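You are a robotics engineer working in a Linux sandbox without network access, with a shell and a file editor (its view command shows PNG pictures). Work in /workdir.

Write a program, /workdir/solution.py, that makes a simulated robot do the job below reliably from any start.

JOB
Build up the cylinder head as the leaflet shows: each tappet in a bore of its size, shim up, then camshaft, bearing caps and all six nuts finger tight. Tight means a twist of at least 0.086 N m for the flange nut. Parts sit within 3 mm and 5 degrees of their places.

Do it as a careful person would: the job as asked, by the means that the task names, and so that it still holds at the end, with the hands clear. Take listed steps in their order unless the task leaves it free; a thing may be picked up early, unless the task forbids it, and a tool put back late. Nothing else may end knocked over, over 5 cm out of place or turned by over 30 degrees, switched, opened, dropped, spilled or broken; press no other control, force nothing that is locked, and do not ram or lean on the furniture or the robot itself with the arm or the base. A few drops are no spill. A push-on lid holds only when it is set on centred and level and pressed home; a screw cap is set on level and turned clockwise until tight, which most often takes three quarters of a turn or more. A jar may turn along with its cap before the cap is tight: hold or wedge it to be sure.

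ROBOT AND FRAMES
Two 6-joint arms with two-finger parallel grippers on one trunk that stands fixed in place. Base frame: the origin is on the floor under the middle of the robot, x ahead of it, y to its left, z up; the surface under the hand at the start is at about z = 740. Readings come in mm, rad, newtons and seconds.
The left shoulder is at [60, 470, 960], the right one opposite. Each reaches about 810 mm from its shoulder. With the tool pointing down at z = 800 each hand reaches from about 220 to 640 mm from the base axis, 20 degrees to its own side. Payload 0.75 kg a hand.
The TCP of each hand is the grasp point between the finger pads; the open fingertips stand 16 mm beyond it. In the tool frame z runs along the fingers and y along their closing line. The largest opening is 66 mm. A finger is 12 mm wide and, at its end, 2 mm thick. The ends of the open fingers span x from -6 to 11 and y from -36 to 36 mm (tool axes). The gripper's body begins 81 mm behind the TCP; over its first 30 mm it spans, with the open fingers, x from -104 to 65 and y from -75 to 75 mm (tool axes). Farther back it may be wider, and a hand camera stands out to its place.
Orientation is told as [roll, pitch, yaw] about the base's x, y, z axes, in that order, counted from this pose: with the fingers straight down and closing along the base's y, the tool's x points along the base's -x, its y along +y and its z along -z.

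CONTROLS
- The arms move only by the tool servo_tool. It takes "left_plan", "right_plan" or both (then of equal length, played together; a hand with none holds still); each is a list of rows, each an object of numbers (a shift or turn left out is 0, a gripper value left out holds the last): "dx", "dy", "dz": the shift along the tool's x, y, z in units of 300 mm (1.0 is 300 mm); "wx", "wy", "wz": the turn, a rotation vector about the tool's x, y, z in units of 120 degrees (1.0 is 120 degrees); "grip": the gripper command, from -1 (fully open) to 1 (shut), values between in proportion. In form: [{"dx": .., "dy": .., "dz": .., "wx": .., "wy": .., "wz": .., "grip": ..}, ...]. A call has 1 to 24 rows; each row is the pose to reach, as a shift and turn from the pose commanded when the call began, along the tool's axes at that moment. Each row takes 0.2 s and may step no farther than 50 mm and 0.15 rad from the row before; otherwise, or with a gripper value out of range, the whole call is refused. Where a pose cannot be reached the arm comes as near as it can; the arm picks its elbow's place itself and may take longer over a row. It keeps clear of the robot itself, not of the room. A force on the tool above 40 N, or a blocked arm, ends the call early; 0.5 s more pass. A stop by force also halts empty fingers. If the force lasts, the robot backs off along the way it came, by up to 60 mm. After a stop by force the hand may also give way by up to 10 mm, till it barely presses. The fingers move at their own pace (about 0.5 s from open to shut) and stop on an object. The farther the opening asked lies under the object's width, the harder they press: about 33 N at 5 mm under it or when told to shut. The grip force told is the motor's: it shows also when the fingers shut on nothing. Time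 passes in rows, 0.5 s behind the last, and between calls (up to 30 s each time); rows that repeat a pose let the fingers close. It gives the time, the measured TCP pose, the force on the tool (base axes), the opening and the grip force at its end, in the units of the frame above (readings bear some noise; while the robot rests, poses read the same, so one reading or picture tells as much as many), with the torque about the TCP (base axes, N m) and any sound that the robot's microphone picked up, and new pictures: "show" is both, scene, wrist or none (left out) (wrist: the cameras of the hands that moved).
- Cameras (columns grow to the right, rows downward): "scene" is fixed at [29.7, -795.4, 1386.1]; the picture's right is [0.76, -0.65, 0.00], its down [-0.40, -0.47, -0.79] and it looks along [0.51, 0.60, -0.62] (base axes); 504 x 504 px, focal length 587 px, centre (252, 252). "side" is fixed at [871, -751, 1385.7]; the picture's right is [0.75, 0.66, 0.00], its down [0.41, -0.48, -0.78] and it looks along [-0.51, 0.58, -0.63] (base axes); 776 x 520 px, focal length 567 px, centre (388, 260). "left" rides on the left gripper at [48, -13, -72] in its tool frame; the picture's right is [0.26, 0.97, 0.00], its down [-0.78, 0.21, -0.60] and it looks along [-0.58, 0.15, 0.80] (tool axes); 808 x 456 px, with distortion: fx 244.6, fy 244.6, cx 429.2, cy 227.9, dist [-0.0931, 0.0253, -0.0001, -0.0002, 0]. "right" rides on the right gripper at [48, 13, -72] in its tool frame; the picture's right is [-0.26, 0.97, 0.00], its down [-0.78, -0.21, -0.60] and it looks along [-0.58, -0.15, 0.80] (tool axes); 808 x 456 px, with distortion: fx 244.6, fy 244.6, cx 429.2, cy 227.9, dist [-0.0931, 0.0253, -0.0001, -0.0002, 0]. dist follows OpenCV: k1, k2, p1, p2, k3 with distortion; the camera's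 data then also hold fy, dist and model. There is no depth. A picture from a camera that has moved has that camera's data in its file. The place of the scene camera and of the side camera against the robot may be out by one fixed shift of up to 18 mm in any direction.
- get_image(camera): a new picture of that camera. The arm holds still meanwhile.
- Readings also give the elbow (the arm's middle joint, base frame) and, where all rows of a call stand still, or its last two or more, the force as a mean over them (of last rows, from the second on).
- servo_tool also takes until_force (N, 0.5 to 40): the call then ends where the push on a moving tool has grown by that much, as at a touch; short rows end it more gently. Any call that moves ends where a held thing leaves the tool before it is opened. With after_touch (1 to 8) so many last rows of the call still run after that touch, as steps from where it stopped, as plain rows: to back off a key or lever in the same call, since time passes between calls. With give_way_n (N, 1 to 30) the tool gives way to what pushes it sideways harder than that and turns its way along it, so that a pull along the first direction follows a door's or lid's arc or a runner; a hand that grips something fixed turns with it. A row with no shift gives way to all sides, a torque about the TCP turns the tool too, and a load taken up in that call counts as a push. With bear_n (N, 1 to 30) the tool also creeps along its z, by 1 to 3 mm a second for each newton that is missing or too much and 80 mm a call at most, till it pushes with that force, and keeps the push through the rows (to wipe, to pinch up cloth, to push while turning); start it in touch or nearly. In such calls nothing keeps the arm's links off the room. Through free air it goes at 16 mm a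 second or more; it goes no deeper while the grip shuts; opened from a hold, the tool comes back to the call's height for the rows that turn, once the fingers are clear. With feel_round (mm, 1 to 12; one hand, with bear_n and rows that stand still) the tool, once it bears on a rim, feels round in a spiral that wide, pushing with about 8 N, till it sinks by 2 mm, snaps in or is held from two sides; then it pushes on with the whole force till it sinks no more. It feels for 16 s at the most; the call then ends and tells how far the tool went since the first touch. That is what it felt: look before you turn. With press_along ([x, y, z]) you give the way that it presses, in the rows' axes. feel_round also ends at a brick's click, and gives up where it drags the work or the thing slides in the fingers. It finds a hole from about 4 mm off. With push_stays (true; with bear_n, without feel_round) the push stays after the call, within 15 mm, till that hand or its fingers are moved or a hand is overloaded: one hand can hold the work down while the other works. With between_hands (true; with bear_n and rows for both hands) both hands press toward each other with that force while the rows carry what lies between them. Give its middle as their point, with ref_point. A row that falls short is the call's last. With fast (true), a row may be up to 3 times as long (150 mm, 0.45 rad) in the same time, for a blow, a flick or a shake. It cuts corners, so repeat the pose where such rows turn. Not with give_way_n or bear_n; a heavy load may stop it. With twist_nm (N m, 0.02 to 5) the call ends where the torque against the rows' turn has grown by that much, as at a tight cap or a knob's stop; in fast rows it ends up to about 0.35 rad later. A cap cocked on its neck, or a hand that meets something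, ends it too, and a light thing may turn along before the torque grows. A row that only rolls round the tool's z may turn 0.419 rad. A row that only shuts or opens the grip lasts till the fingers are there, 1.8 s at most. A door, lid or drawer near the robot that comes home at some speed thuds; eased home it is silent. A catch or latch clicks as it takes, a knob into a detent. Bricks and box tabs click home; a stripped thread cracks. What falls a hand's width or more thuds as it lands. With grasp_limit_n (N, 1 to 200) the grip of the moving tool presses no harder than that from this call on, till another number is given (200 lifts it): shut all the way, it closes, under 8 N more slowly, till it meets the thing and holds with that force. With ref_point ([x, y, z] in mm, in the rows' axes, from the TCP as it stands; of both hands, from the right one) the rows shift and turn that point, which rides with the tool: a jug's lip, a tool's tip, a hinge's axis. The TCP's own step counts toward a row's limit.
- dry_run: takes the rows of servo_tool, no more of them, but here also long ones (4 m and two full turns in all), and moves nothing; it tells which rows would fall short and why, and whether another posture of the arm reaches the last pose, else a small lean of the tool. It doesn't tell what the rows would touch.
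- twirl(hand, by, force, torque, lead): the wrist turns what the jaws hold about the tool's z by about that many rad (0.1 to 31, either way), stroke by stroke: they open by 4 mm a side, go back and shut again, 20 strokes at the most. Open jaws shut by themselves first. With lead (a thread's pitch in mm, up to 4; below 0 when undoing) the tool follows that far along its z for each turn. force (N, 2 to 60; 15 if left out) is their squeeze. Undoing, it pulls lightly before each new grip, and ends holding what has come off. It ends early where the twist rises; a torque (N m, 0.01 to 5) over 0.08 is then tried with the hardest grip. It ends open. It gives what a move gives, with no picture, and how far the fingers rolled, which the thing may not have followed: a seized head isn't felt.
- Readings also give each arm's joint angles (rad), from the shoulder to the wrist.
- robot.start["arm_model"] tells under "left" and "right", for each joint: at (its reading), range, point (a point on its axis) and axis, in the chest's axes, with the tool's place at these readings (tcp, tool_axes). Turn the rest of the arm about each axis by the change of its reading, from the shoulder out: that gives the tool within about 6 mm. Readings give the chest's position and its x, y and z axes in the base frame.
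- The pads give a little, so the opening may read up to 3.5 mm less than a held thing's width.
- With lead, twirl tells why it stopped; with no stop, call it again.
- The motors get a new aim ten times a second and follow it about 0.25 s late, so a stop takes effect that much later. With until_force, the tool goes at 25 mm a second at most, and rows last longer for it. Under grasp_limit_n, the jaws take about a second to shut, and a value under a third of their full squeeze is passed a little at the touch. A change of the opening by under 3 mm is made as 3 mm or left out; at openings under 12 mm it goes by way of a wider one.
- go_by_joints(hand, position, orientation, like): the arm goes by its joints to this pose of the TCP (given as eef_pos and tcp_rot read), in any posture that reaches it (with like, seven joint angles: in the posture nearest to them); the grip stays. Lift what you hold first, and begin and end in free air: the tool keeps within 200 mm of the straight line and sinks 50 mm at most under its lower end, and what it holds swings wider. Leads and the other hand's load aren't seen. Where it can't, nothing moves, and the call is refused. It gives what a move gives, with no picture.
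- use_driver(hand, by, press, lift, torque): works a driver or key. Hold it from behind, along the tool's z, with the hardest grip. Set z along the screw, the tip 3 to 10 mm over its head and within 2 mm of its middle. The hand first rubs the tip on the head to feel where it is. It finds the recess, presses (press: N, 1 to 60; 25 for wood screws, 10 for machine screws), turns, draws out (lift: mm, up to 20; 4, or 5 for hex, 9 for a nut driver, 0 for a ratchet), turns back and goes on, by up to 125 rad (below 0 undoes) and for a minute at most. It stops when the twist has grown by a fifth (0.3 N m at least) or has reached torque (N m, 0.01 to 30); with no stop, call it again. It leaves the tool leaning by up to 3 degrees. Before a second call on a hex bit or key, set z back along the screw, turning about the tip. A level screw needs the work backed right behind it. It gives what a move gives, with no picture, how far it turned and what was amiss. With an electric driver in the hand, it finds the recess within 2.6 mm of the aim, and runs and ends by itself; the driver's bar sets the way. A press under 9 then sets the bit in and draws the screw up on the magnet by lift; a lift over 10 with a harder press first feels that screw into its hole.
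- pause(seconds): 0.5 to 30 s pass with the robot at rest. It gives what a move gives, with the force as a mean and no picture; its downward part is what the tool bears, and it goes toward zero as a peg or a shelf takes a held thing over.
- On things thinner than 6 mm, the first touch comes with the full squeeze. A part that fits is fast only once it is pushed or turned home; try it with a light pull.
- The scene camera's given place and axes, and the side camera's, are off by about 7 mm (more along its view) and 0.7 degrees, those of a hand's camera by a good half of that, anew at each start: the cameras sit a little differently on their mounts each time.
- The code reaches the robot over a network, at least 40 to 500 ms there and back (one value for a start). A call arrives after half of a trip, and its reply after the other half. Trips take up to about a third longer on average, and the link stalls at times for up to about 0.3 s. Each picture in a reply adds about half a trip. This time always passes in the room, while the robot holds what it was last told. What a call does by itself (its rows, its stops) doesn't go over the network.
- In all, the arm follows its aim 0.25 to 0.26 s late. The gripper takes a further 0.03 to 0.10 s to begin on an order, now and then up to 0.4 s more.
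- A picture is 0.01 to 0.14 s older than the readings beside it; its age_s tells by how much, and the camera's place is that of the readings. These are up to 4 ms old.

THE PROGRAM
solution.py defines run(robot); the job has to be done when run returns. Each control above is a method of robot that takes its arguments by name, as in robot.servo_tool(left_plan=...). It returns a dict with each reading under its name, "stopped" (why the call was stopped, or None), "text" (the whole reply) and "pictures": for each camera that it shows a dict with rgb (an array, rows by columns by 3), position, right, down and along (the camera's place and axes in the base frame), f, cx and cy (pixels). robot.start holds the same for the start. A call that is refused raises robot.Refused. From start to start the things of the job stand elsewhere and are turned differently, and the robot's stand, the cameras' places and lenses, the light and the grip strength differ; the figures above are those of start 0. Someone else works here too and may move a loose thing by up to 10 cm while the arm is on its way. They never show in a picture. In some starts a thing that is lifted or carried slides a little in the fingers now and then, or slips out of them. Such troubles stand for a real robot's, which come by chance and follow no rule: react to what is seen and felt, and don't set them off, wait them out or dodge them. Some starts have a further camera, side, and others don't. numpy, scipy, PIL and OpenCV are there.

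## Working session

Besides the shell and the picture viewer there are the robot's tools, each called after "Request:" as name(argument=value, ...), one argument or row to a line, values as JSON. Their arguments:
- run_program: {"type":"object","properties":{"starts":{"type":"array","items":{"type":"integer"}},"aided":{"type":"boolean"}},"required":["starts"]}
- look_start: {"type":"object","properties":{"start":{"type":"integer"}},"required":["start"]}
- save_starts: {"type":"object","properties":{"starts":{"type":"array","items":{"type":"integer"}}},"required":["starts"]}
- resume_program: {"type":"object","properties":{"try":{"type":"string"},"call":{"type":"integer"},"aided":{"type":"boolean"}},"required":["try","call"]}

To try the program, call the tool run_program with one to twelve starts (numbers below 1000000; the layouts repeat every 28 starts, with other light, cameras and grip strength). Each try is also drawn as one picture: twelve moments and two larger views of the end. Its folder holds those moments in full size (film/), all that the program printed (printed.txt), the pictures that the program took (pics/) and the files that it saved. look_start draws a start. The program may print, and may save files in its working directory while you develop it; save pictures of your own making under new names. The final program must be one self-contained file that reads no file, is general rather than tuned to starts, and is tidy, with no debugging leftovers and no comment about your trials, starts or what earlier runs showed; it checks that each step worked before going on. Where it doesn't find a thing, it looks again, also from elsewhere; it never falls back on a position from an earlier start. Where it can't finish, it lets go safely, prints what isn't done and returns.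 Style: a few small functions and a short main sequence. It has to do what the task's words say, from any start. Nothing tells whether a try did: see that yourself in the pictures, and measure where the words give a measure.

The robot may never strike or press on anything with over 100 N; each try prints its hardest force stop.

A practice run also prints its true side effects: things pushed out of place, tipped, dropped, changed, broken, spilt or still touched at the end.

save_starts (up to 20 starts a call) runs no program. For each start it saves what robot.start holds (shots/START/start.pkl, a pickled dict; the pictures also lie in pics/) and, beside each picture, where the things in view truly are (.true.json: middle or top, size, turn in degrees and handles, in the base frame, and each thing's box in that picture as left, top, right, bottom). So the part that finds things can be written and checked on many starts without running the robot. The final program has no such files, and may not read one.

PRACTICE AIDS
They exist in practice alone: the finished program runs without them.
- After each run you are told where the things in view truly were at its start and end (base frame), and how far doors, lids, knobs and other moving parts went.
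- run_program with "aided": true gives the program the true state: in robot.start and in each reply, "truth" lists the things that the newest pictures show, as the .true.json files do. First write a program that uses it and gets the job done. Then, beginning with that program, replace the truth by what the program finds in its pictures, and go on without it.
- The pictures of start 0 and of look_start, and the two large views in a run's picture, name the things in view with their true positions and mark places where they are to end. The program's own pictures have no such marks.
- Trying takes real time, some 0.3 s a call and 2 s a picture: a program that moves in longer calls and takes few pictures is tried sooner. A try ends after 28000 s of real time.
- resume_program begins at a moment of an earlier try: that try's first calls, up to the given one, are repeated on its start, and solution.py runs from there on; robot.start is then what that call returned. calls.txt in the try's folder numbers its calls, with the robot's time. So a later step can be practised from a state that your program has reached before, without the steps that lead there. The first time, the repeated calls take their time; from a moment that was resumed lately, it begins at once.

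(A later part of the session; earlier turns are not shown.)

```bash
cd /workdir && wc -l src/* && cat src/1_geometry.py src/2_shapes.py
```

```text
  108 src/1_geometry.py
  290 src/2_shapes.py
  192 src/3_vision.py
  312 src/4_arm.py
  104 src/5_parts.py
  224 src/6_plan.py
  479 src/7_job.py
 1709 total
"""Builds up the cylinder head: tappets, camshaft, bearing caps and nuts.

The hand cameras match the edges of simple models of the parts. The bolted head
serves as a gauge by which both arms learn the errors of their joints.
Lengths are in mm and angles in rad; a pose is a 4 x 4 matrix.
"""
import contextlib
import functools
import itertools
from collections import namedtuple

import cv2
import numpy as np
from scipy.spatial.transform import Rotation

X, Y, Z = np.eye(3)
DEG, SIXTH = np.pi / 180, np.pi / 3
DOWN = np.diag([-1.0, 1.0, -1.0, 1.0])


class Trouble(Exception):
    """A step that did not work."""


class Surprise(Trouble):
    """A part that lies otherwise than planned for."""


class Missing(Trouble):
    """A part that is nowhere to be seen."""


# ---------------------------------------------------------------- geometry

def length(v):
    return np.sqrt(np.einsum("...i,...i", v, v))


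def unit(v):
    return v / (length(v)[..., None] + 1e-12)


def pose(rotation, position):
    result = np.eye(4)
    result[:3, :3], result[:3, 3] = rotation, position
    return result


def shift(vector):
    return pose(np.eye(3), vector)


def turn(vector):
    return pose(cv2.Rodrigues(np.array(vector, float))[0], 0)


def spins(count):
    return np.array([turn(2 * np.pi * index / count * Z) for index in range(count)])


def from_six(six):
    return shift(six[3:]) @ turn(six[:3])


def to_six(frame):
    return np.r_[Rotation.from_matrix(frame[:3, :3]).as_rotvec(), frame[:3, 3]]


def inverse(frame):
    return pose(frame[:3, :3].T, -frame[:3, :3].T @ frame[:3, 3])


def carried(frame, points):
    """Where the points lie that ride with a frame, or with each of many frames."""
    origin = frame[:3, 3] if frame.ndim == 2 else frame[:, None, :3, 3]
    return np.asarray(points, float) @ np.swapaxes(frame[..., :3, :3], -1, -2) + origin


def apart(one, other):
    """By what angle and how far two poses differ."""
    return length(to_six(inverse(one) @ other).reshape(2, 3))


def heading(frame):
    return np.arctan2(frame[1, 0], frame[0, 0])


def lean(frame):
    return np.arccos(np.clip(frame[..., 2, 2], -1, 1))


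def upright(position, yaw=0.0):
    return shift(position) @ turn(yaw * Z)


def raised(frame, height):
    return shift(height * Z) @ frame


def backed(tool, distance):
    """The tool moved upward, but square to its closing line, so that neither finger brushes what lies between."""
    return shift(distance * unit(Z - tool[2, 1] * tool[:3, 1])) @ tool


def pointing(azimuth, tilt):
    """Tool axes with the fingers down, then swung out towards the azimuth by the tilt."""
    return turn(azimuth * Z) @ turn(-tilt * Y) @ DOWN


# ---------------------------------------------------------------- models

def brightness(rgb):
    return rgb @ np.float32([0.45, 0.45, 0.1])


def whiteness(rgb):
    """Measured partly by ratios, so that steel shows its edges whatever it mirrors."""
    return 0.7 * rgb.min(2) + 25 * np.log(rgb.min(2) + 10)


def warmth(rgb):
    """High for brass, also where it is dark or glares, and low for all that is round it."""
    red, blue = rgb[..., 0], rgb[..., 2]
    return (red - 0.6 * blue + np.minimum(brightness(rgb), 1.5 * (red - blue))) / 2


def shade(rgb):
    return 16 * np.sqrt(rgb.max(2))


def not_black(rgb):
    return np.minimum(rgb.max(2), 130)


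SHINY = 2


class Shape:
    """The edges that a thing shows in a picture, and the solids that it is made of.

    An edge sample holds: point, tangent, way into its face, the face's normal, and
    whether that face is brighter (1), darker (-1) or either (0) than what lies beyond.
    Times SHINY, this holds only while the metal mirrors the ceiling. Faces that mirror
    the bench are sought in the dull colour, if at all: in the hand, or on brass that lies on its side.
    """

    def __init__(self, colour=brightness, dull=None):
        self.colour, self.dull = colour, dull
        self.edges, self.outlines, self.blocks, self.rods, self.pits = [], [], [], [], []
        self.low, self.high = np.full(3, np.inf), np.full(3, -np.inf)

    def line(self, start, end, inward, normal, sign, count):
        start, end = np.array(start, float), np.array(end, float)
        for part in (np.arange(count) + 0.5) / count:
            self.edges.append(np.r_[start + part * (end - start), unit(end - start), inward, normal, sign])

    def face(self, corners, pitch):
        """A flat of metal whose corners run anticlockwise."""
        sides = np.stack([corners, np.roll(corners, -1, 0)], 1)
        normal = unit(np.cross(sides[:, 0], sides[:, 1]).sum(0))
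        for start, end in sides:
            self.line(start, end, np.cross(normal, unit(end - start)), normal, SHINY, round(length(end - start) / pitch))

    def ring(self, centre, radius, sign, count, axis=Z):
        first = np.cross(Y, axis)
        for angle in np.arange(count) * 2 * np.pi / count:
            out = first * np.cos(angle) + np.cross(axis, first) * np.sin(angle)
            self.edges.append(np.r_[centre + radius * out, np.cross(axis, out), -out, axis, sign])

    def band(self, low, high, radius, sign, count):
        for out, along in spins(count)[:, :3, :2].transpose(0, 2, 1):
            for height, inward in ((low, Z), (high, -Z)):
                self.edges.append(np.r_[radius * out + height * Z, along, inward, unit(out - 0.15 * Z * (sign < 0)), sign])

    def box(self, corner, opposite):
        low, high = np.minimum(corner, opposite), np.maximum(corner, opposite)
        self.blocks.append((np.r_[np.eye(3), -np.eye(3)], np.r_[high, -low]))
        self.low, self.high = np.minimum(self.low, low), np.maximum(self.high, high)

    def rod(self, start, end, radius, sign=0, counts=None, corners=()):
        """A cylinder, or a prism with these corners; counts tells how many samples its sides and its two ends get."""
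        start, end = np.array(start, float), np.array(end, float)
        self.rods.append((start, end, radius))
        girth = radius * (1 - unit(end - start))
        self.low, self.high = np.minimum(self.low, start - girth), np.maximum(self.high, end + girth)
        if counts:
            self.outlines.append((start, end, radius, sign, counts, corners))

    @property
    def middle(self):
        return (self.low + self.high) / 2

    def skin(self):
        """Points on the box that encloses the thing."""
        ticks = [np.linspace(low, high, 2 + int((high - low) / 20)) for low, high in zip(self.low, self.high)]
        return np.array(list(itertools.product(*ticks)))

    def samples(self, eye):
        rows = [np.reshape(self.edges, (-1, 13))]
        for start, end, radius, sign, counts, corners in self.outlines:
            axis = unit(end - start)
            along = (eye - start) @ axis
            across = eye - start - along * axis
            front = unit(across)
            side = np.cross(axis, front)
            limit = np.arccos(min(radius / (length(across) + 1e-6), 1))
            parts = (np.arange(counts[0])[:, None] + 0.5) / max(counts[0], 1)
            for way in (-1, 1):
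                out = front * np.cos(limit) + way * side * np.sin(limit)
                rows.append(np.c_[start + parts * (end - start) + max(corners, key=out.dot, default=radius * out),
                                  np.tile(np.r_[axis, -out, front, sign], (counts[0], 1))])
            for centre, count, inward in ((start, counts[1], axis), (end, counts[2], -axis)):
                parts = (2 * np.arange(count)[:, None] + 1) / max(count, 1) - 1
                facing = (eye - centre) @ inward < 0
                angles = np.pi + parts * (np.pi - limit) if facing else parts * limit
                out = front * np.cos(angles) + side * np.sin(angles)
                rows.append(np.c_[centre + radius * out, np.cross(axis, out), -out if facing else 0 * out + inward,
                                  np.tile(np.r_[unit(eye - centre), sign], (count, 1))])
        return np.vstack(rows)

    def hides(self, points, eye, margin=-0.3):
        """Which points the solids hide from the eye."""
        rays = eye - points + 1e-9
        hidden, sunk = np.zeros((2, len(points)), bool)
        for centre, radius in self.pits:
            rise = (centre[2] - points[:, 2]) / rays[:, 2]
            inside = (length((points - centre)[:, :2]) < radius + 0.1) & (rise > 1e-4)
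            hidden |= inside & (length((points + rise[:, None] * rays - centre)[:, :2]) > radius - 1)
            sunk |= inside
        for index, (normals, limits) in enumerate(self.blocks):
            speed = rays @ normals.T
            cross = (limits + margin - points @ normals.T) / speed
            enter, leave = np.where(speed < 0, cross, 0).max(1), np.where(speed > 0, cross, 1).min(1)
            hidden |= (leave > np.maximum(enter, 0)) & ~(sunk & (index == 0))
        for start, end, radius in self.rods:
            axis = unit(end - start)
            along, speed = (points - start) @ axis, rays @ axis
            ends = np.array([-margin - along, length(end - start) + margin - along]) / speed
            enter, leave = np.maximum(ends.min(0), 0), np.minimum(ends.max(0), 1)
            off, drift = points - start - along[:, None] * axis, rays - speed[:, None] * axis
            nearest = np.clip(-(off * drift).sum(1) / ((drift ** 2).sum(1) + 1e-9), enter, leave)
            hidden |= (leave > enter) & (length(off + nearest[:, None] * drift) < radius + margin)
        return hidden

    def distance(self, points):
        """How far each point lies from the solids."""
        gaps = [length(np.maximum(points @ normals.T - limits, 0)) for normals, limits in self.blocks]
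        for start, end, radius in self.rods:
            axis = unit(end - start)
            along = (points - start) @ axis
            across = length(points - start - along[..., None] * axis) - radius
            gaps.append(np.hypot(np.maximum(across, 0), np.maximum(np.maximum(-along, along - length(end - start)), 0)))
        return np.min(gaps, axis=0)


BENCH, PLATE, DECK = 740.0, 751.0, 814.0
SADDLES, STUD_SIDE, BORE_SIDE = (-92.0, 0.0, 92.0), 23.0, 26.1
SADDLE_TOP, STUD_TOP, BORE_DEPTH = 28.9, 61.3, 15.3
FINGERTIP = 16.8


def head_shape():
    """Origin in the middle of the deck, x towards the sprocket end."""
    shape = Shape()
    shape.box([-146.3, -59.6, BENCH - DECK], [146.3, 59.6, 0])
    for way in (-1, 1):
        shape.line([way * 146.3, -50, 0], [way * 146.3, 50, 0], -way * X, Z, 1, 20)
        shape.line([-146.3, way * 59.6, 4.3], [146.3, way * 59.6, 4.3], -way * Y, Z, 1, 40)
        shape.box([-146.3, way * 52.6, 0], [146.3, way * 59.6, 4.3])
        for along in (-119.1, -101.1, 101.1, 119.1):
            shape.ring(np.array([along, way * 74, -58.7]), 4.9, 1, 6)
    for saddle in SADDLES:
        for along, radius in ((saddle + BORE_SIDE, 17.0), (saddle - BORE_SIDE, 14.55)):
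            shape.ring(along * X, radius, -1, 32)
            shape.ring(along * X - BORE_DEPTH * Z, 8.4, -1, 16)
            shape.pits.append((along * X, radius))
        shape.box([saddle - 8, -31.7, 0], [saddle + 8, 31.7, SADDLE_TOP - 12.2])
        for way in (-1, 1):
            face, end, top = saddle + way * 7.75, way * 31.7, SADDLE_TOP
            shape.box([saddle - 8, way * 9.8, 0], [saddle + 8, end, top])
            shape.rod([saddle, way * STUD_SIDE, top], [saddle, way * STUD_SIDE, STUD_TOP], 3.65, -1, (8, 4, 6))
            shape.line([face, -31.7, 0], [face, 31.7, 0], Z, way * X, -1, 12)
            shape.line([saddle - 7, end, 0], [saddle + 7, end, 0], Z, way * Y, -1, 4)
            shape.line([saddle - 7, end, top], [saddle + 7, end, top], -Z, way * Y, -1, 4)
            shape.line([saddle - 7, way * 12.2, top], [saddle + 7, way * 12.2, top], way * Y, Z, 1, 4)
            for side in (-1, 1):
                shape.line([face, side * 12.2, top], [face, side * 31.7, top], -Z, way * X, -1, 5)
                shape.line([face, side * 31.7, 0], [face, side * 31.7, top], -side * Y, way * X, 0, 5)
    return shape


def finger_shape(opening):
    """Both fingers in the tool frame; each is a wedge that widens away from its tip."""
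    shape = Shape(not_black)
    shape.low, shape.high = np.array([-30, -80, -90]), np.array([30, 80, FINGERTIP])
    for way in (-1, 1):
        inner = opening / 2 + 0.15
        tip = np.array([0, way * inner, FINGERTIP])
        far, near = np.array([-0.36, way * 0.099, -1]), np.array([0.21, way * 0.412, -1])
        shape.line(tip + 7.1 * X, tip - 0.8 * X, -Z, -Z, -1, 8)
        shape.line(tip - 1.53 * X + far, tip - 1.53 * X + 50 * far, X, X - Z, -1, 24)
        corner = tip + [7.8, way * 2.88, 0]
        shape.line(corner + near, corner + 33 * near, -X, -X - Z, -1, 24)
        normals = unit(np.array([Z, [1, 0, 0.21], [-1, 0, 0.36], [0, -way, -0.099], [0, way, 0.412]]))
        shape.blocks.append((normals, (normals * [tip, corner, tip - 1.53 * X, tip, corner]).sum(1)))
    return shape


def tappet_shape(radius):
    shape = Shape(whiteness)
    shape.rod(0 * Z, 27 * Z, radius)
    shape.ring(27 * Z, radius - 0.4, SHINY, 30)
    shape.ring(27 * Z, radius - 2.62, -SHINY, 42)
    shape.ring(0 * Z, radius - 0.2, SHINY, 54, -Z)
    shape.band(0.3, 26.7, radius, SHINY, 72)
    shape.band(12, 15, radius, -1, 30)
    return shape


def cap_shape():
    shape, half, end = Shape(whiteness, whiteness), 7.9, 31.85
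    shape.box([-half, -end, 0], [half, end, 20])
    shape.face([(half, end, 20), (-half, end, 20), (-half, -end, 20), (half, -end, 20)], 2.6)
    arch = [(half, -12.2 * np.cos(angle), 12.2 * np.sin(angle)) for angle in np.linspace(0, np.pi, 15)]
    for spin in spins(2):
        shape.face(carried(spin, [*arch, (half, end, 0), (half, end, 20), (half, -end, 20), (half, -end, 0)]), 2.6)
        shape.face(carried(spin, [(half, end, 0), (-half, end, 0), (-half, end, 20), (half, end, 20)]), 1.3)
        shape.face(carried(spin, [(half, 12.2, 0), (-half, 12.2, 0), (-half, end, 0), (half, end, 0)]), 2.2)
        for height, axis in ((0, -Z), (20, Z)):
            shape.ring(carried(spin, [0, STUD_SIDE, height]), 4.45, -SHINY, 16, axis)
    return shape


def nut_shape():
    shape, corners = Shape(warmth, whiteness), 7.5 * spins(6)[:, :3, 1]
    shape.rod(0 * Z, 1.6 * Z, 7.7, 1, (0, 12, 0))
    shape.rod(1.7 * Z, 12 * Z, 6.5, 1, (6, 0, 0), corners)
    shape.face(corners + 12 * Z, 1.5)
    shape.ring(0 * Z, 7.5, SHINY, 24, -Z)
    shape.band(0, 0.9, 7.9, SHINY, 42)
    for height, axis in ((0, -Z), (12, Z)):
        shape.ring(height * Z, 4.08, -SHINY, 30, axis)
    for one, other in zip(np.roll(corners, 1, 0), corners):
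        shape.face([one + 1.8 * Z, other + 1.8 * Z, other + 12 * Z, one + 12 * Z], 1.1)
    return shape


def camshaft_shape():
    """Origin in the middle journal, x towards the sprocket, the outer lobes' noses up."""
    shape = Shape(shade)
    shape.rod(-133.3 * X, 173.7 * X, 12, 0, (40, 0, 0))
    lobes = [saddle + way * BORE_SIDE for saddle in SADDLES for way in (-1, 1)]
    for lobe, roll in zip(lobes, (0, 120, 120, -120, -120, 0)):
        nose = turn(roll * DEG * X)[:3, 2]
        for out, radius, count in ((0, 16.4, 10), (8.1, 11.7, 8), (16.3, 7, 6)):
            shape.rod((lobe - 6) * X + out * nose, (lobe + 6) * X + out * nose, radius, -1, (3, count, count))
        for way in (-1, 1):
            shape.ring((lobe + 6 * way) * X, 12, 1, 20, way * X)
    for collar in (81, 103):
        shape.rod((collar - 1.2) * X, (collar + 1.2) * X, 15.5, 0, (0, 10, 10))
    shape.rod(159.5 * X, 164 * X, 28, -1, (2, 20, 20))
    return shape


def cradle_shape():
    """Origin in the middle of the plate's top."""
    shape = slab_shape([-114.5, -27.5, BENCH - PLATE], [114.5, 27.5, 0])
    for post in (-92, 46):
        shape.box([post - 5.5, -25, 0], [post + 5.5, 25, 30])
    return shape


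def slab_shape(corner, opposite):
    shape = Shape()
    shape.box(corner, opposite)
    return shape


def gripper_points(closed, opening):
    """Points on the skin of the hand, with the fingers anywhere between the two openings."""
    points = []
    for back in (0, 2, *range(5, 58, 4), 63, 69, 80):
        thin = -1.5 - 0.36 * min(back, 60), 7.8 + 0.21 * min(back, 60) + 8 * (48 < back < 70)
        wide = closed / 2 + 0.1 * back, opening / 2 + 2.3 + 0.41 * min(back, 48)
        ticks = [np.linspace(low, high, 2 + int((high - low) / 5)) for low, high in (thin, wide)]
        points += [(x, way * y, FINGERTIP - back) for x, y, way in itertools.product(*ticks, (-1, 1))
                   if x in thin or y in wide]
    points += itertools.product((-20, -5, 10, 25), (-18, -6, 6, 18), [-69])
    points += itertools.product((-22, 25), np.linspace(-77, 77, 11), (-81, -100))
    points += itertools.product((-30, 30), (-35, 35), (-130, -165, -200))
    bumps = (47, -80), (57, -70), (66, -80), (57, -90), (35, -80), (-50, -112), (-75, -102), (-104, -90), (-124, -125)
    return np.array(points + [(x, y, z) for x, z in bumps for y in (-24, -8, 8, 24)])


HEAD, CRADLE = head_shape(), cradle_shape()
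BEAM, LEAFLET = slab_shape([-150, -650, BENCH], [185, 650, 842]), slab_shape([-220, -60, 0], [260, 0, 310])
```

```bash
cd /workdir && cat src/6_plan.py
```

```text
# ---------------------------------------------------------------- planning

class Stop(namedtuple("Stop", "frame cost guided short tips", defaults=(0, 0, 0, False))):
    """A pose to let a part go in.

    guided: how far it has by then gone into its seat; short: how far over it the hand may begin to run out of room;
    tips: whether it will tip from there into another pose.
    """


Route = namedtuple("Route", "cost arm hold stops")


class Scene:
    """What is known of the bench, and which ways of moving a part it leaves free."""

    def __init__(self, arms, head):
        self.arms, self.head, self.cradle = arms, head, None
        self.parts, self.first_places, self.bare_spots, self.snags = [], [], [], []

    def things(self, without=None):
        leaflet = self.head @ shift([0, -200, BENCH - DECK]) @ turn(32 * DEG * X)
        fixtures = [(HEAD, self.head), (BEAM, np.eye(4)), (LEAFLET, leaflet)]
        fixtures += [(CRADLE, self.cradle)] * (self.cradle is not None)
        return fixtures + [(part.kind.shape, part.frame) for part in self.parts if part is not without]

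    def add(self, part, untouched):
        """Notes a part; where it stood untouched is a place to put one down, and the camshaft shows its cradle's."""
        self.parts.append(part)
        if untouched:
            self.first_places.append((part.kind, part.frame))
            if part.kind is CAMSHAFT and abs(part.frame[2, 3] - PLATE - 28) < 7:
                self.cradle = upright([*part.frame[:2, 3], PLATE], heading(part.frame))

    def missing(self, kind):
        return sum(seat.kind is kind for seat in SEATS) - sum(part.kind is kind for part in self.parts)

    def clearance(self, tools, points, without, enough):
        """For each pose, how near these points of the tool come to anything; the hand's body gets a margin."""
        spots = carried(tools, points).reshape(-1, 3)
        margins = np.tile(np.clip(-points[:, 2] / 8 - 4, 0, 12), len(tools))
        gaps = np.minimum(spots[:, 2] - BENCH + 1 - margins, enough)
        for shape, frame in self.things(without):
            corners, near = carried(frame, shape.skin), np.arange(len(spots))
            for axis in (2, 1, 0):
                low, high, values = corners[:, axis].min(), corners[:, axis].max(), spots[near, axis]
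                near = near[(values > low - enough - 12) & (values < high + enough + 12)]
            if len(near):
                distances = shape.distance(carried(inverse(frame), spots[near]))
                gaps[near] = np.minimum(gaps[near], distances - margins[near])
        return gaps.reshape(len(tools), -1).min(1)

    def leeway(self, arm, path):
        """How near the hand and its load come to anything on the way through these motor angles."""
        points = gripper_points(arm.opening, arm.opening)
        if arm.load:
            points = np.r_[points, carried(inverse(arm.grasp), arm.load.kind.shape.skin)]
        tools = np.array([links(arm.shoulder, motors + arm.offsets)[-1] for motors in path])
        return self.clearance(tools, points, arm.load, 20).min()

    def widest(self, tool, width, part, most=16):
        """How far the fingers may open round a part."""
        return next((opening for opening in np.minimum(width + np.arange(most, 7, -4), 66)
                     if self.clearance(tool[None], gripper_points(width, opening), part, 3)[0] > 1.5), width + 5)

    def effort(self, arm, tools, width, part, rise=40):
        """What it costs the arm to hold something that wide in each pose; a further move would cost 1."""
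        room = np.minimum(arm.room(tools), arm.room(raised(tools, rise)))
        steep = np.maximum(np.pi - lean(tools) - 50 * DEG, 0)
        strain = part.fallen * (np.pi - lean(tools)) ** 2 / 2
        if part.kind is CAMSHAFT:
            strain = 3 * np.maximum(arm.motors_for(tools)[:, 1] - 0.8, 0)
        for snag in self.snags:
            alike = (tools[:, :3, 1:3] * snag[:3, 1:3]).sum(1) ** 2 > 0.9
            strain += 0.4 * (length((tools[:, :3, 3] - snag[:3, 3]) / [20, 20, 70]) < 1) * alike[:, 0] * alike.sum(1)
        ease, fits = np.zeros(len(tools)), (room > 0) & (steep < 25 * DEG)
        if fits.any():
            gap = self.clearance(tools[fits], gripper_points(width, width + 5), part, 2.8)
            ease[fits] = np.minimum(room[fits] / 0.15, (gap - 0.3) / 2.5)
        return np.where(ease > 0, 3 * (1 - ease) ** 2 + np.maximum(0.6 - room, 0) / 3 + steep + strain, np.inf)

    def efforts(self, arm, part, hold, stops):
        """The effort of a hold on the part at each of these stops, for each of the part's spins."""
        frames = np.array([raised(stop.frame, stop.short) for stop in stops])
        tools = frames[:, None] @ part.kind.spins @ hold.tool
        skews, costs = np.abs(tools[..., 2, 1]) * part.fallen, np.full(tools.shape[:2], np.inf)
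        level = skews < [[0.6 if stop.frame is part.frame else 0.02] for stop in stops]
        if level.any():
            costs[level] = self.effort(arm, tools[level], hold.width, part) + skews[level]
        return costs

    def jammed(self, part, seat):
        """Whether a tappet or cap that is not down has at least entered its guide."""
        offset = carried(inverse(self.head @ seat.frame), part.frame[:3, 3])
        return part.kind not in (CAMSHAFT, NUT) and length(offset[:2]) < 3 and offset[2] < part.kind.entry - 2

    def bedded(self, part):
        """Whether this is the camshaft and it lies in its saddles, however it is rolled."""
        offset = carried(inverse(self.head), part.frame[:3, 3]) - SADDLE_TOP * Z
        return part.kind is CAMSHAFT and bool(np.all(np.abs(offset) < [2.5, 5, 9]))

    def heaves(self, arm, part, hold, stops):
        """What it costs that the shoulder would have to rise with the camshaft on the way to each stop."""
        if part.kind is not CAMSHAFT or self.bedded(part):
            return np.zeros(len(stops))
        lifts = arm.motors_for(np.array([part.frame] + [stop.frame for stop in stops]) @ hold.tool)[:, 1]
        return 60 * np.maximum(lifts[0] - lifts[1:], 0)

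    def home(self, part, seat):
        """Of the poses in which a part may sit in this seat, the nearest to its own."""
        homes = [self.head @ seat.frame @ way @ spin for way in seat.turns for spin in part.kind.spins]
        return min(homes, key=lambda home: apart(home, part.frame)[0])

    def goals(self, seat, cramped):
        """The stops at which a part may be let go at its seat; where it is cramped, also rolled or leaning."""
        frame, guided = raised(self.head @ seat.frame, seat.kind.aim), seat.kind.entry - seat.kind.aim
        shorts = [0] if seat.kind is NUT else [0, 2.5]
        ways = [(way, lean(way) + short / 6, short) for way in seat.turns for short in shorts]
        if cramped and seat.kind is CAMSHAFT:
            ways += [(way @ turn(roll * DEG * X), lean(way) + 0.8 + 1.5 * bool(roll) + abs(roll) / 25, 5)
                     for way in seat.turns for roll in range(-60, 60, 10)]
        elif cramped and seat.kind in (LARGE, SMALL):
            ways += [(upright(3 * Z, way * DEG) @ turn(tilt * DEG * Y), 0.6 + tilt ** 2 / 50, 1)
                     for tilt in (3, 6, 9) for way in range(30, 151, 30)]
        return [Stop(frame @ way, cost, guided - way[2, 3], short) for way, cost, short in ways]

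    def free_spots(self, part):
        """Where there is room to put a small part down, the nearest first."""
        spots = [frame[:3, 3] for kind, frame in self.first_places if kind is part.kind]
        if part.kind is not CAP:
            spots += [carried(self.head, [along, side, 0]) for along in (-126, -46, 46, 126) for side in (-33, 33)]
        if part.kind in (CAP, NUT) and self.cradle is not None:
            spots += [carried(self.cradle, along * X) for along in (-46, -23, 0)]
        others = [other.middle for other in self.parts if other is not part and not other.seat]
        return sorted((spot for spot in spots if all(length(spot - other) > 40 for other in others)),
                      key=lambda spot: length(spot - part.middle))

    def relays(self, part):
        """Poses in which a part can be put down, to be taken again in another way."""
        if part.kind is CAMSHAFT:
            return [frame for kind, frame in self.first_places if kind is CAMSHAFT]
        yaws = np.radians(range(0, 360 // len(part.kind.spins), 10))
        return [upright(spot, yaw) for spot in self.free_spots(part) for yaw in yaws]

    def rightings(self, part):
        """The stops at which a fallen part stands again or tips onto its foot, and those on the way there."""
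        shape = part.kind.shape
        ways = [(raised(turn(20 * DEG * axis), half / 3), 0) for axis, half in zip((Y, X), shape.high)]
        ways += [(lying.frame, np.inf) for lying in part.kind.rests[2:]]
        return [Stop(upright(spot, yaw * DEG) @ shift(carried(way, shape.middle) * [-1, -1, 0]) @ way, cost, tips=not cost)
                for spot in (self.bare_spots + self.free_spots(part))[:2] for yaw in range(0, 360, 20) for way, cost in ways]

    def dumps(self, arm):
        """The stops at which a hand can put down a small part, however it holds it."""
        stops = []
        for spot, tilt in itertools.product(self.bare_spots + self.free_spots(arm.load), (0, 25 * DEG)):
            frame = pointing(arm.bearing(spot), tilt) @ inverse(arm.hold.tool)
            skin = carried(frame, arm.load.kind.shape.skin)
            stops += [Stop(shift(spot - [*skin.mean(0)[:2], skin[:, 2].min() - height]) @ frame, 8 + height, tips=True)
                      for height in (0, 4, 12, 25)]
        return stops * (arm.load.kind is not CAMSHAFT)

    def route(self, part, stops):
        """The cheapest way over these stops: its cost, its first arm and hold, and what it costs from each stop on."""
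        takes = list(itertools.product(self.arms, part.kind.rolls if part.fallen else part.kind.holds))
        efforts = np.array([self.efforts(arm, part, hold, [Stop(part.frame), *stops]).min(1) for arm, hold in takes])
        costs = finals = np.array([stop.cost for stop in stops], float)
        for _ in range(5):
            totals = efforts + (efforts[:, 1:] + costs).min(1, keepdims=True) + [[hold.cost + 1] for _, hold in takes]
            costs = np.where(finals < np.inf, finals, totals[:, 1:].min(0))
        stops = [stop._replace(cost=cost) for stop, cost in zip(stops, costs)]
        firsts = [effort[0] + hold.cost + 1 + (effort[1:] + costs + self.heaves(arm, part, hold, stops)).min()
                  for effort, (arm, hold) in zip(efforts, takes)]
        return Route(min(firsts), *takes[np.argmin(firsts)], stops)

    def rescue(self, part):
        """The easiest way to get hold of a part that lies awkwardly, so as to put it down elsewhere."""
        flips = UPRIGHT, raised(OVER, part.kind.shape.high[2])
        holds = part.kind.rolls + [hold._replace(tool=flip @ hold.tool) for hold in part.kind.holds for flip in flips]
        return min((Route(self.efforts(arm, part, hold, [Stop(part.frame)]).min() + hold.cost, arm, hold, [])
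                    for arm in self.arms for hold in holds), key=lambda route: route.cost)

    def plan(self, part, seat, thorough=False):
        """The route straight to the seat if that is easy, or else the best by way of relays."""
        route = self.route(part, self.rightings(part) if part.fallen else self.goals(seat, False))
        if not part.fallen and (thorough or route.cost > 2.2):
            relays = [Stop(frame, np.inf) for frame in self.relays(part) if thorough or part.kind is not CAMSHAFT]
            route = self.route(part, self.goals(seat, True) + relays)
        if route.cost == np.inf and part.kind is not CAMSHAFT:
            route = self.rescue(part)._replace(stops=route.stops)
        trace("PLAN", part.kind.name, part.frame[:3, 3], route.arm.side, float(route.cost), "tilt", tilt_of(route.hold), "FALLEN" * part.fallen) #D
        return route

    def choose_stop(self, arm, part, hold, stops):
        """Of these stops and their spins, the best for an arm that holds the part so."""
        costs = self.efforts(arm, part, hold, stops) + [[stop.cost] for stop in stops]
        costs += self.heaves(arm, part, hold, stops)[:, None]
        if costs.min() == np.inf:
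            raise Trouble(f"no room for the hand with the {part.kind.name}")
        index, spin = np.unravel_index(costs.argmin(), costs.shape)
        return stops[index]._replace(frame=stops[index].frame @ part.kind.spins[spin])

    def plan_touch(self, part):
        """The arm, and its pose with the shut fingers just over the high side of a part."""
        top = carried(part.frame, part.kind.shape.high[2] * Z + 7 * unit(part.frame[2, :3] * [1, 1, 0]))
        tools = np.concatenate([shift(top) @ spins(36) @ hold.tool for hold in pinches(0, 0)])
        costs = np.array([self.effort(arm, tools, 0, part) - lean(tools) for arm in self.arms])
        if costs.min() == np.inf:
            raise Trouble(f"the {part.kind.name} is out of reach")
        return self.arms[costs.min(1).argmin()], tools[costs.min(0).argmin()]

    def plan_strokes(self, nut):
        """The arm, the hold and the azimuth at which a clockwise sixth of a turn begins."""
        choices, frames = [], shift((self.head @ nut.seat.frame)[:3, 3]) @ spins(72)
        for arm, hold in itertools.product(self.arms, pinches(18, 4.2, SIXTH / 2, step=2.5)):
            efforts = [self.effort(arm, raised(frames @ hold.tool, height), hold.width, nut, 0) for height in (0, NUT.aim)]
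            costs = hold.cost + np.max([np.roll(efforts, back, 1) for back in range(13)], axis=(0, 1))
            choices.append((costs.min(), arm, hold, costs.argmin() * 5 * DEG))
        cost, *choice = min(choices, key=lambda choice: choice[0])
        trace("strokes cost", float(cost)) #D
        if cost == np.inf:
            raise Trouble("no room to turn the nut")
        return choice
```

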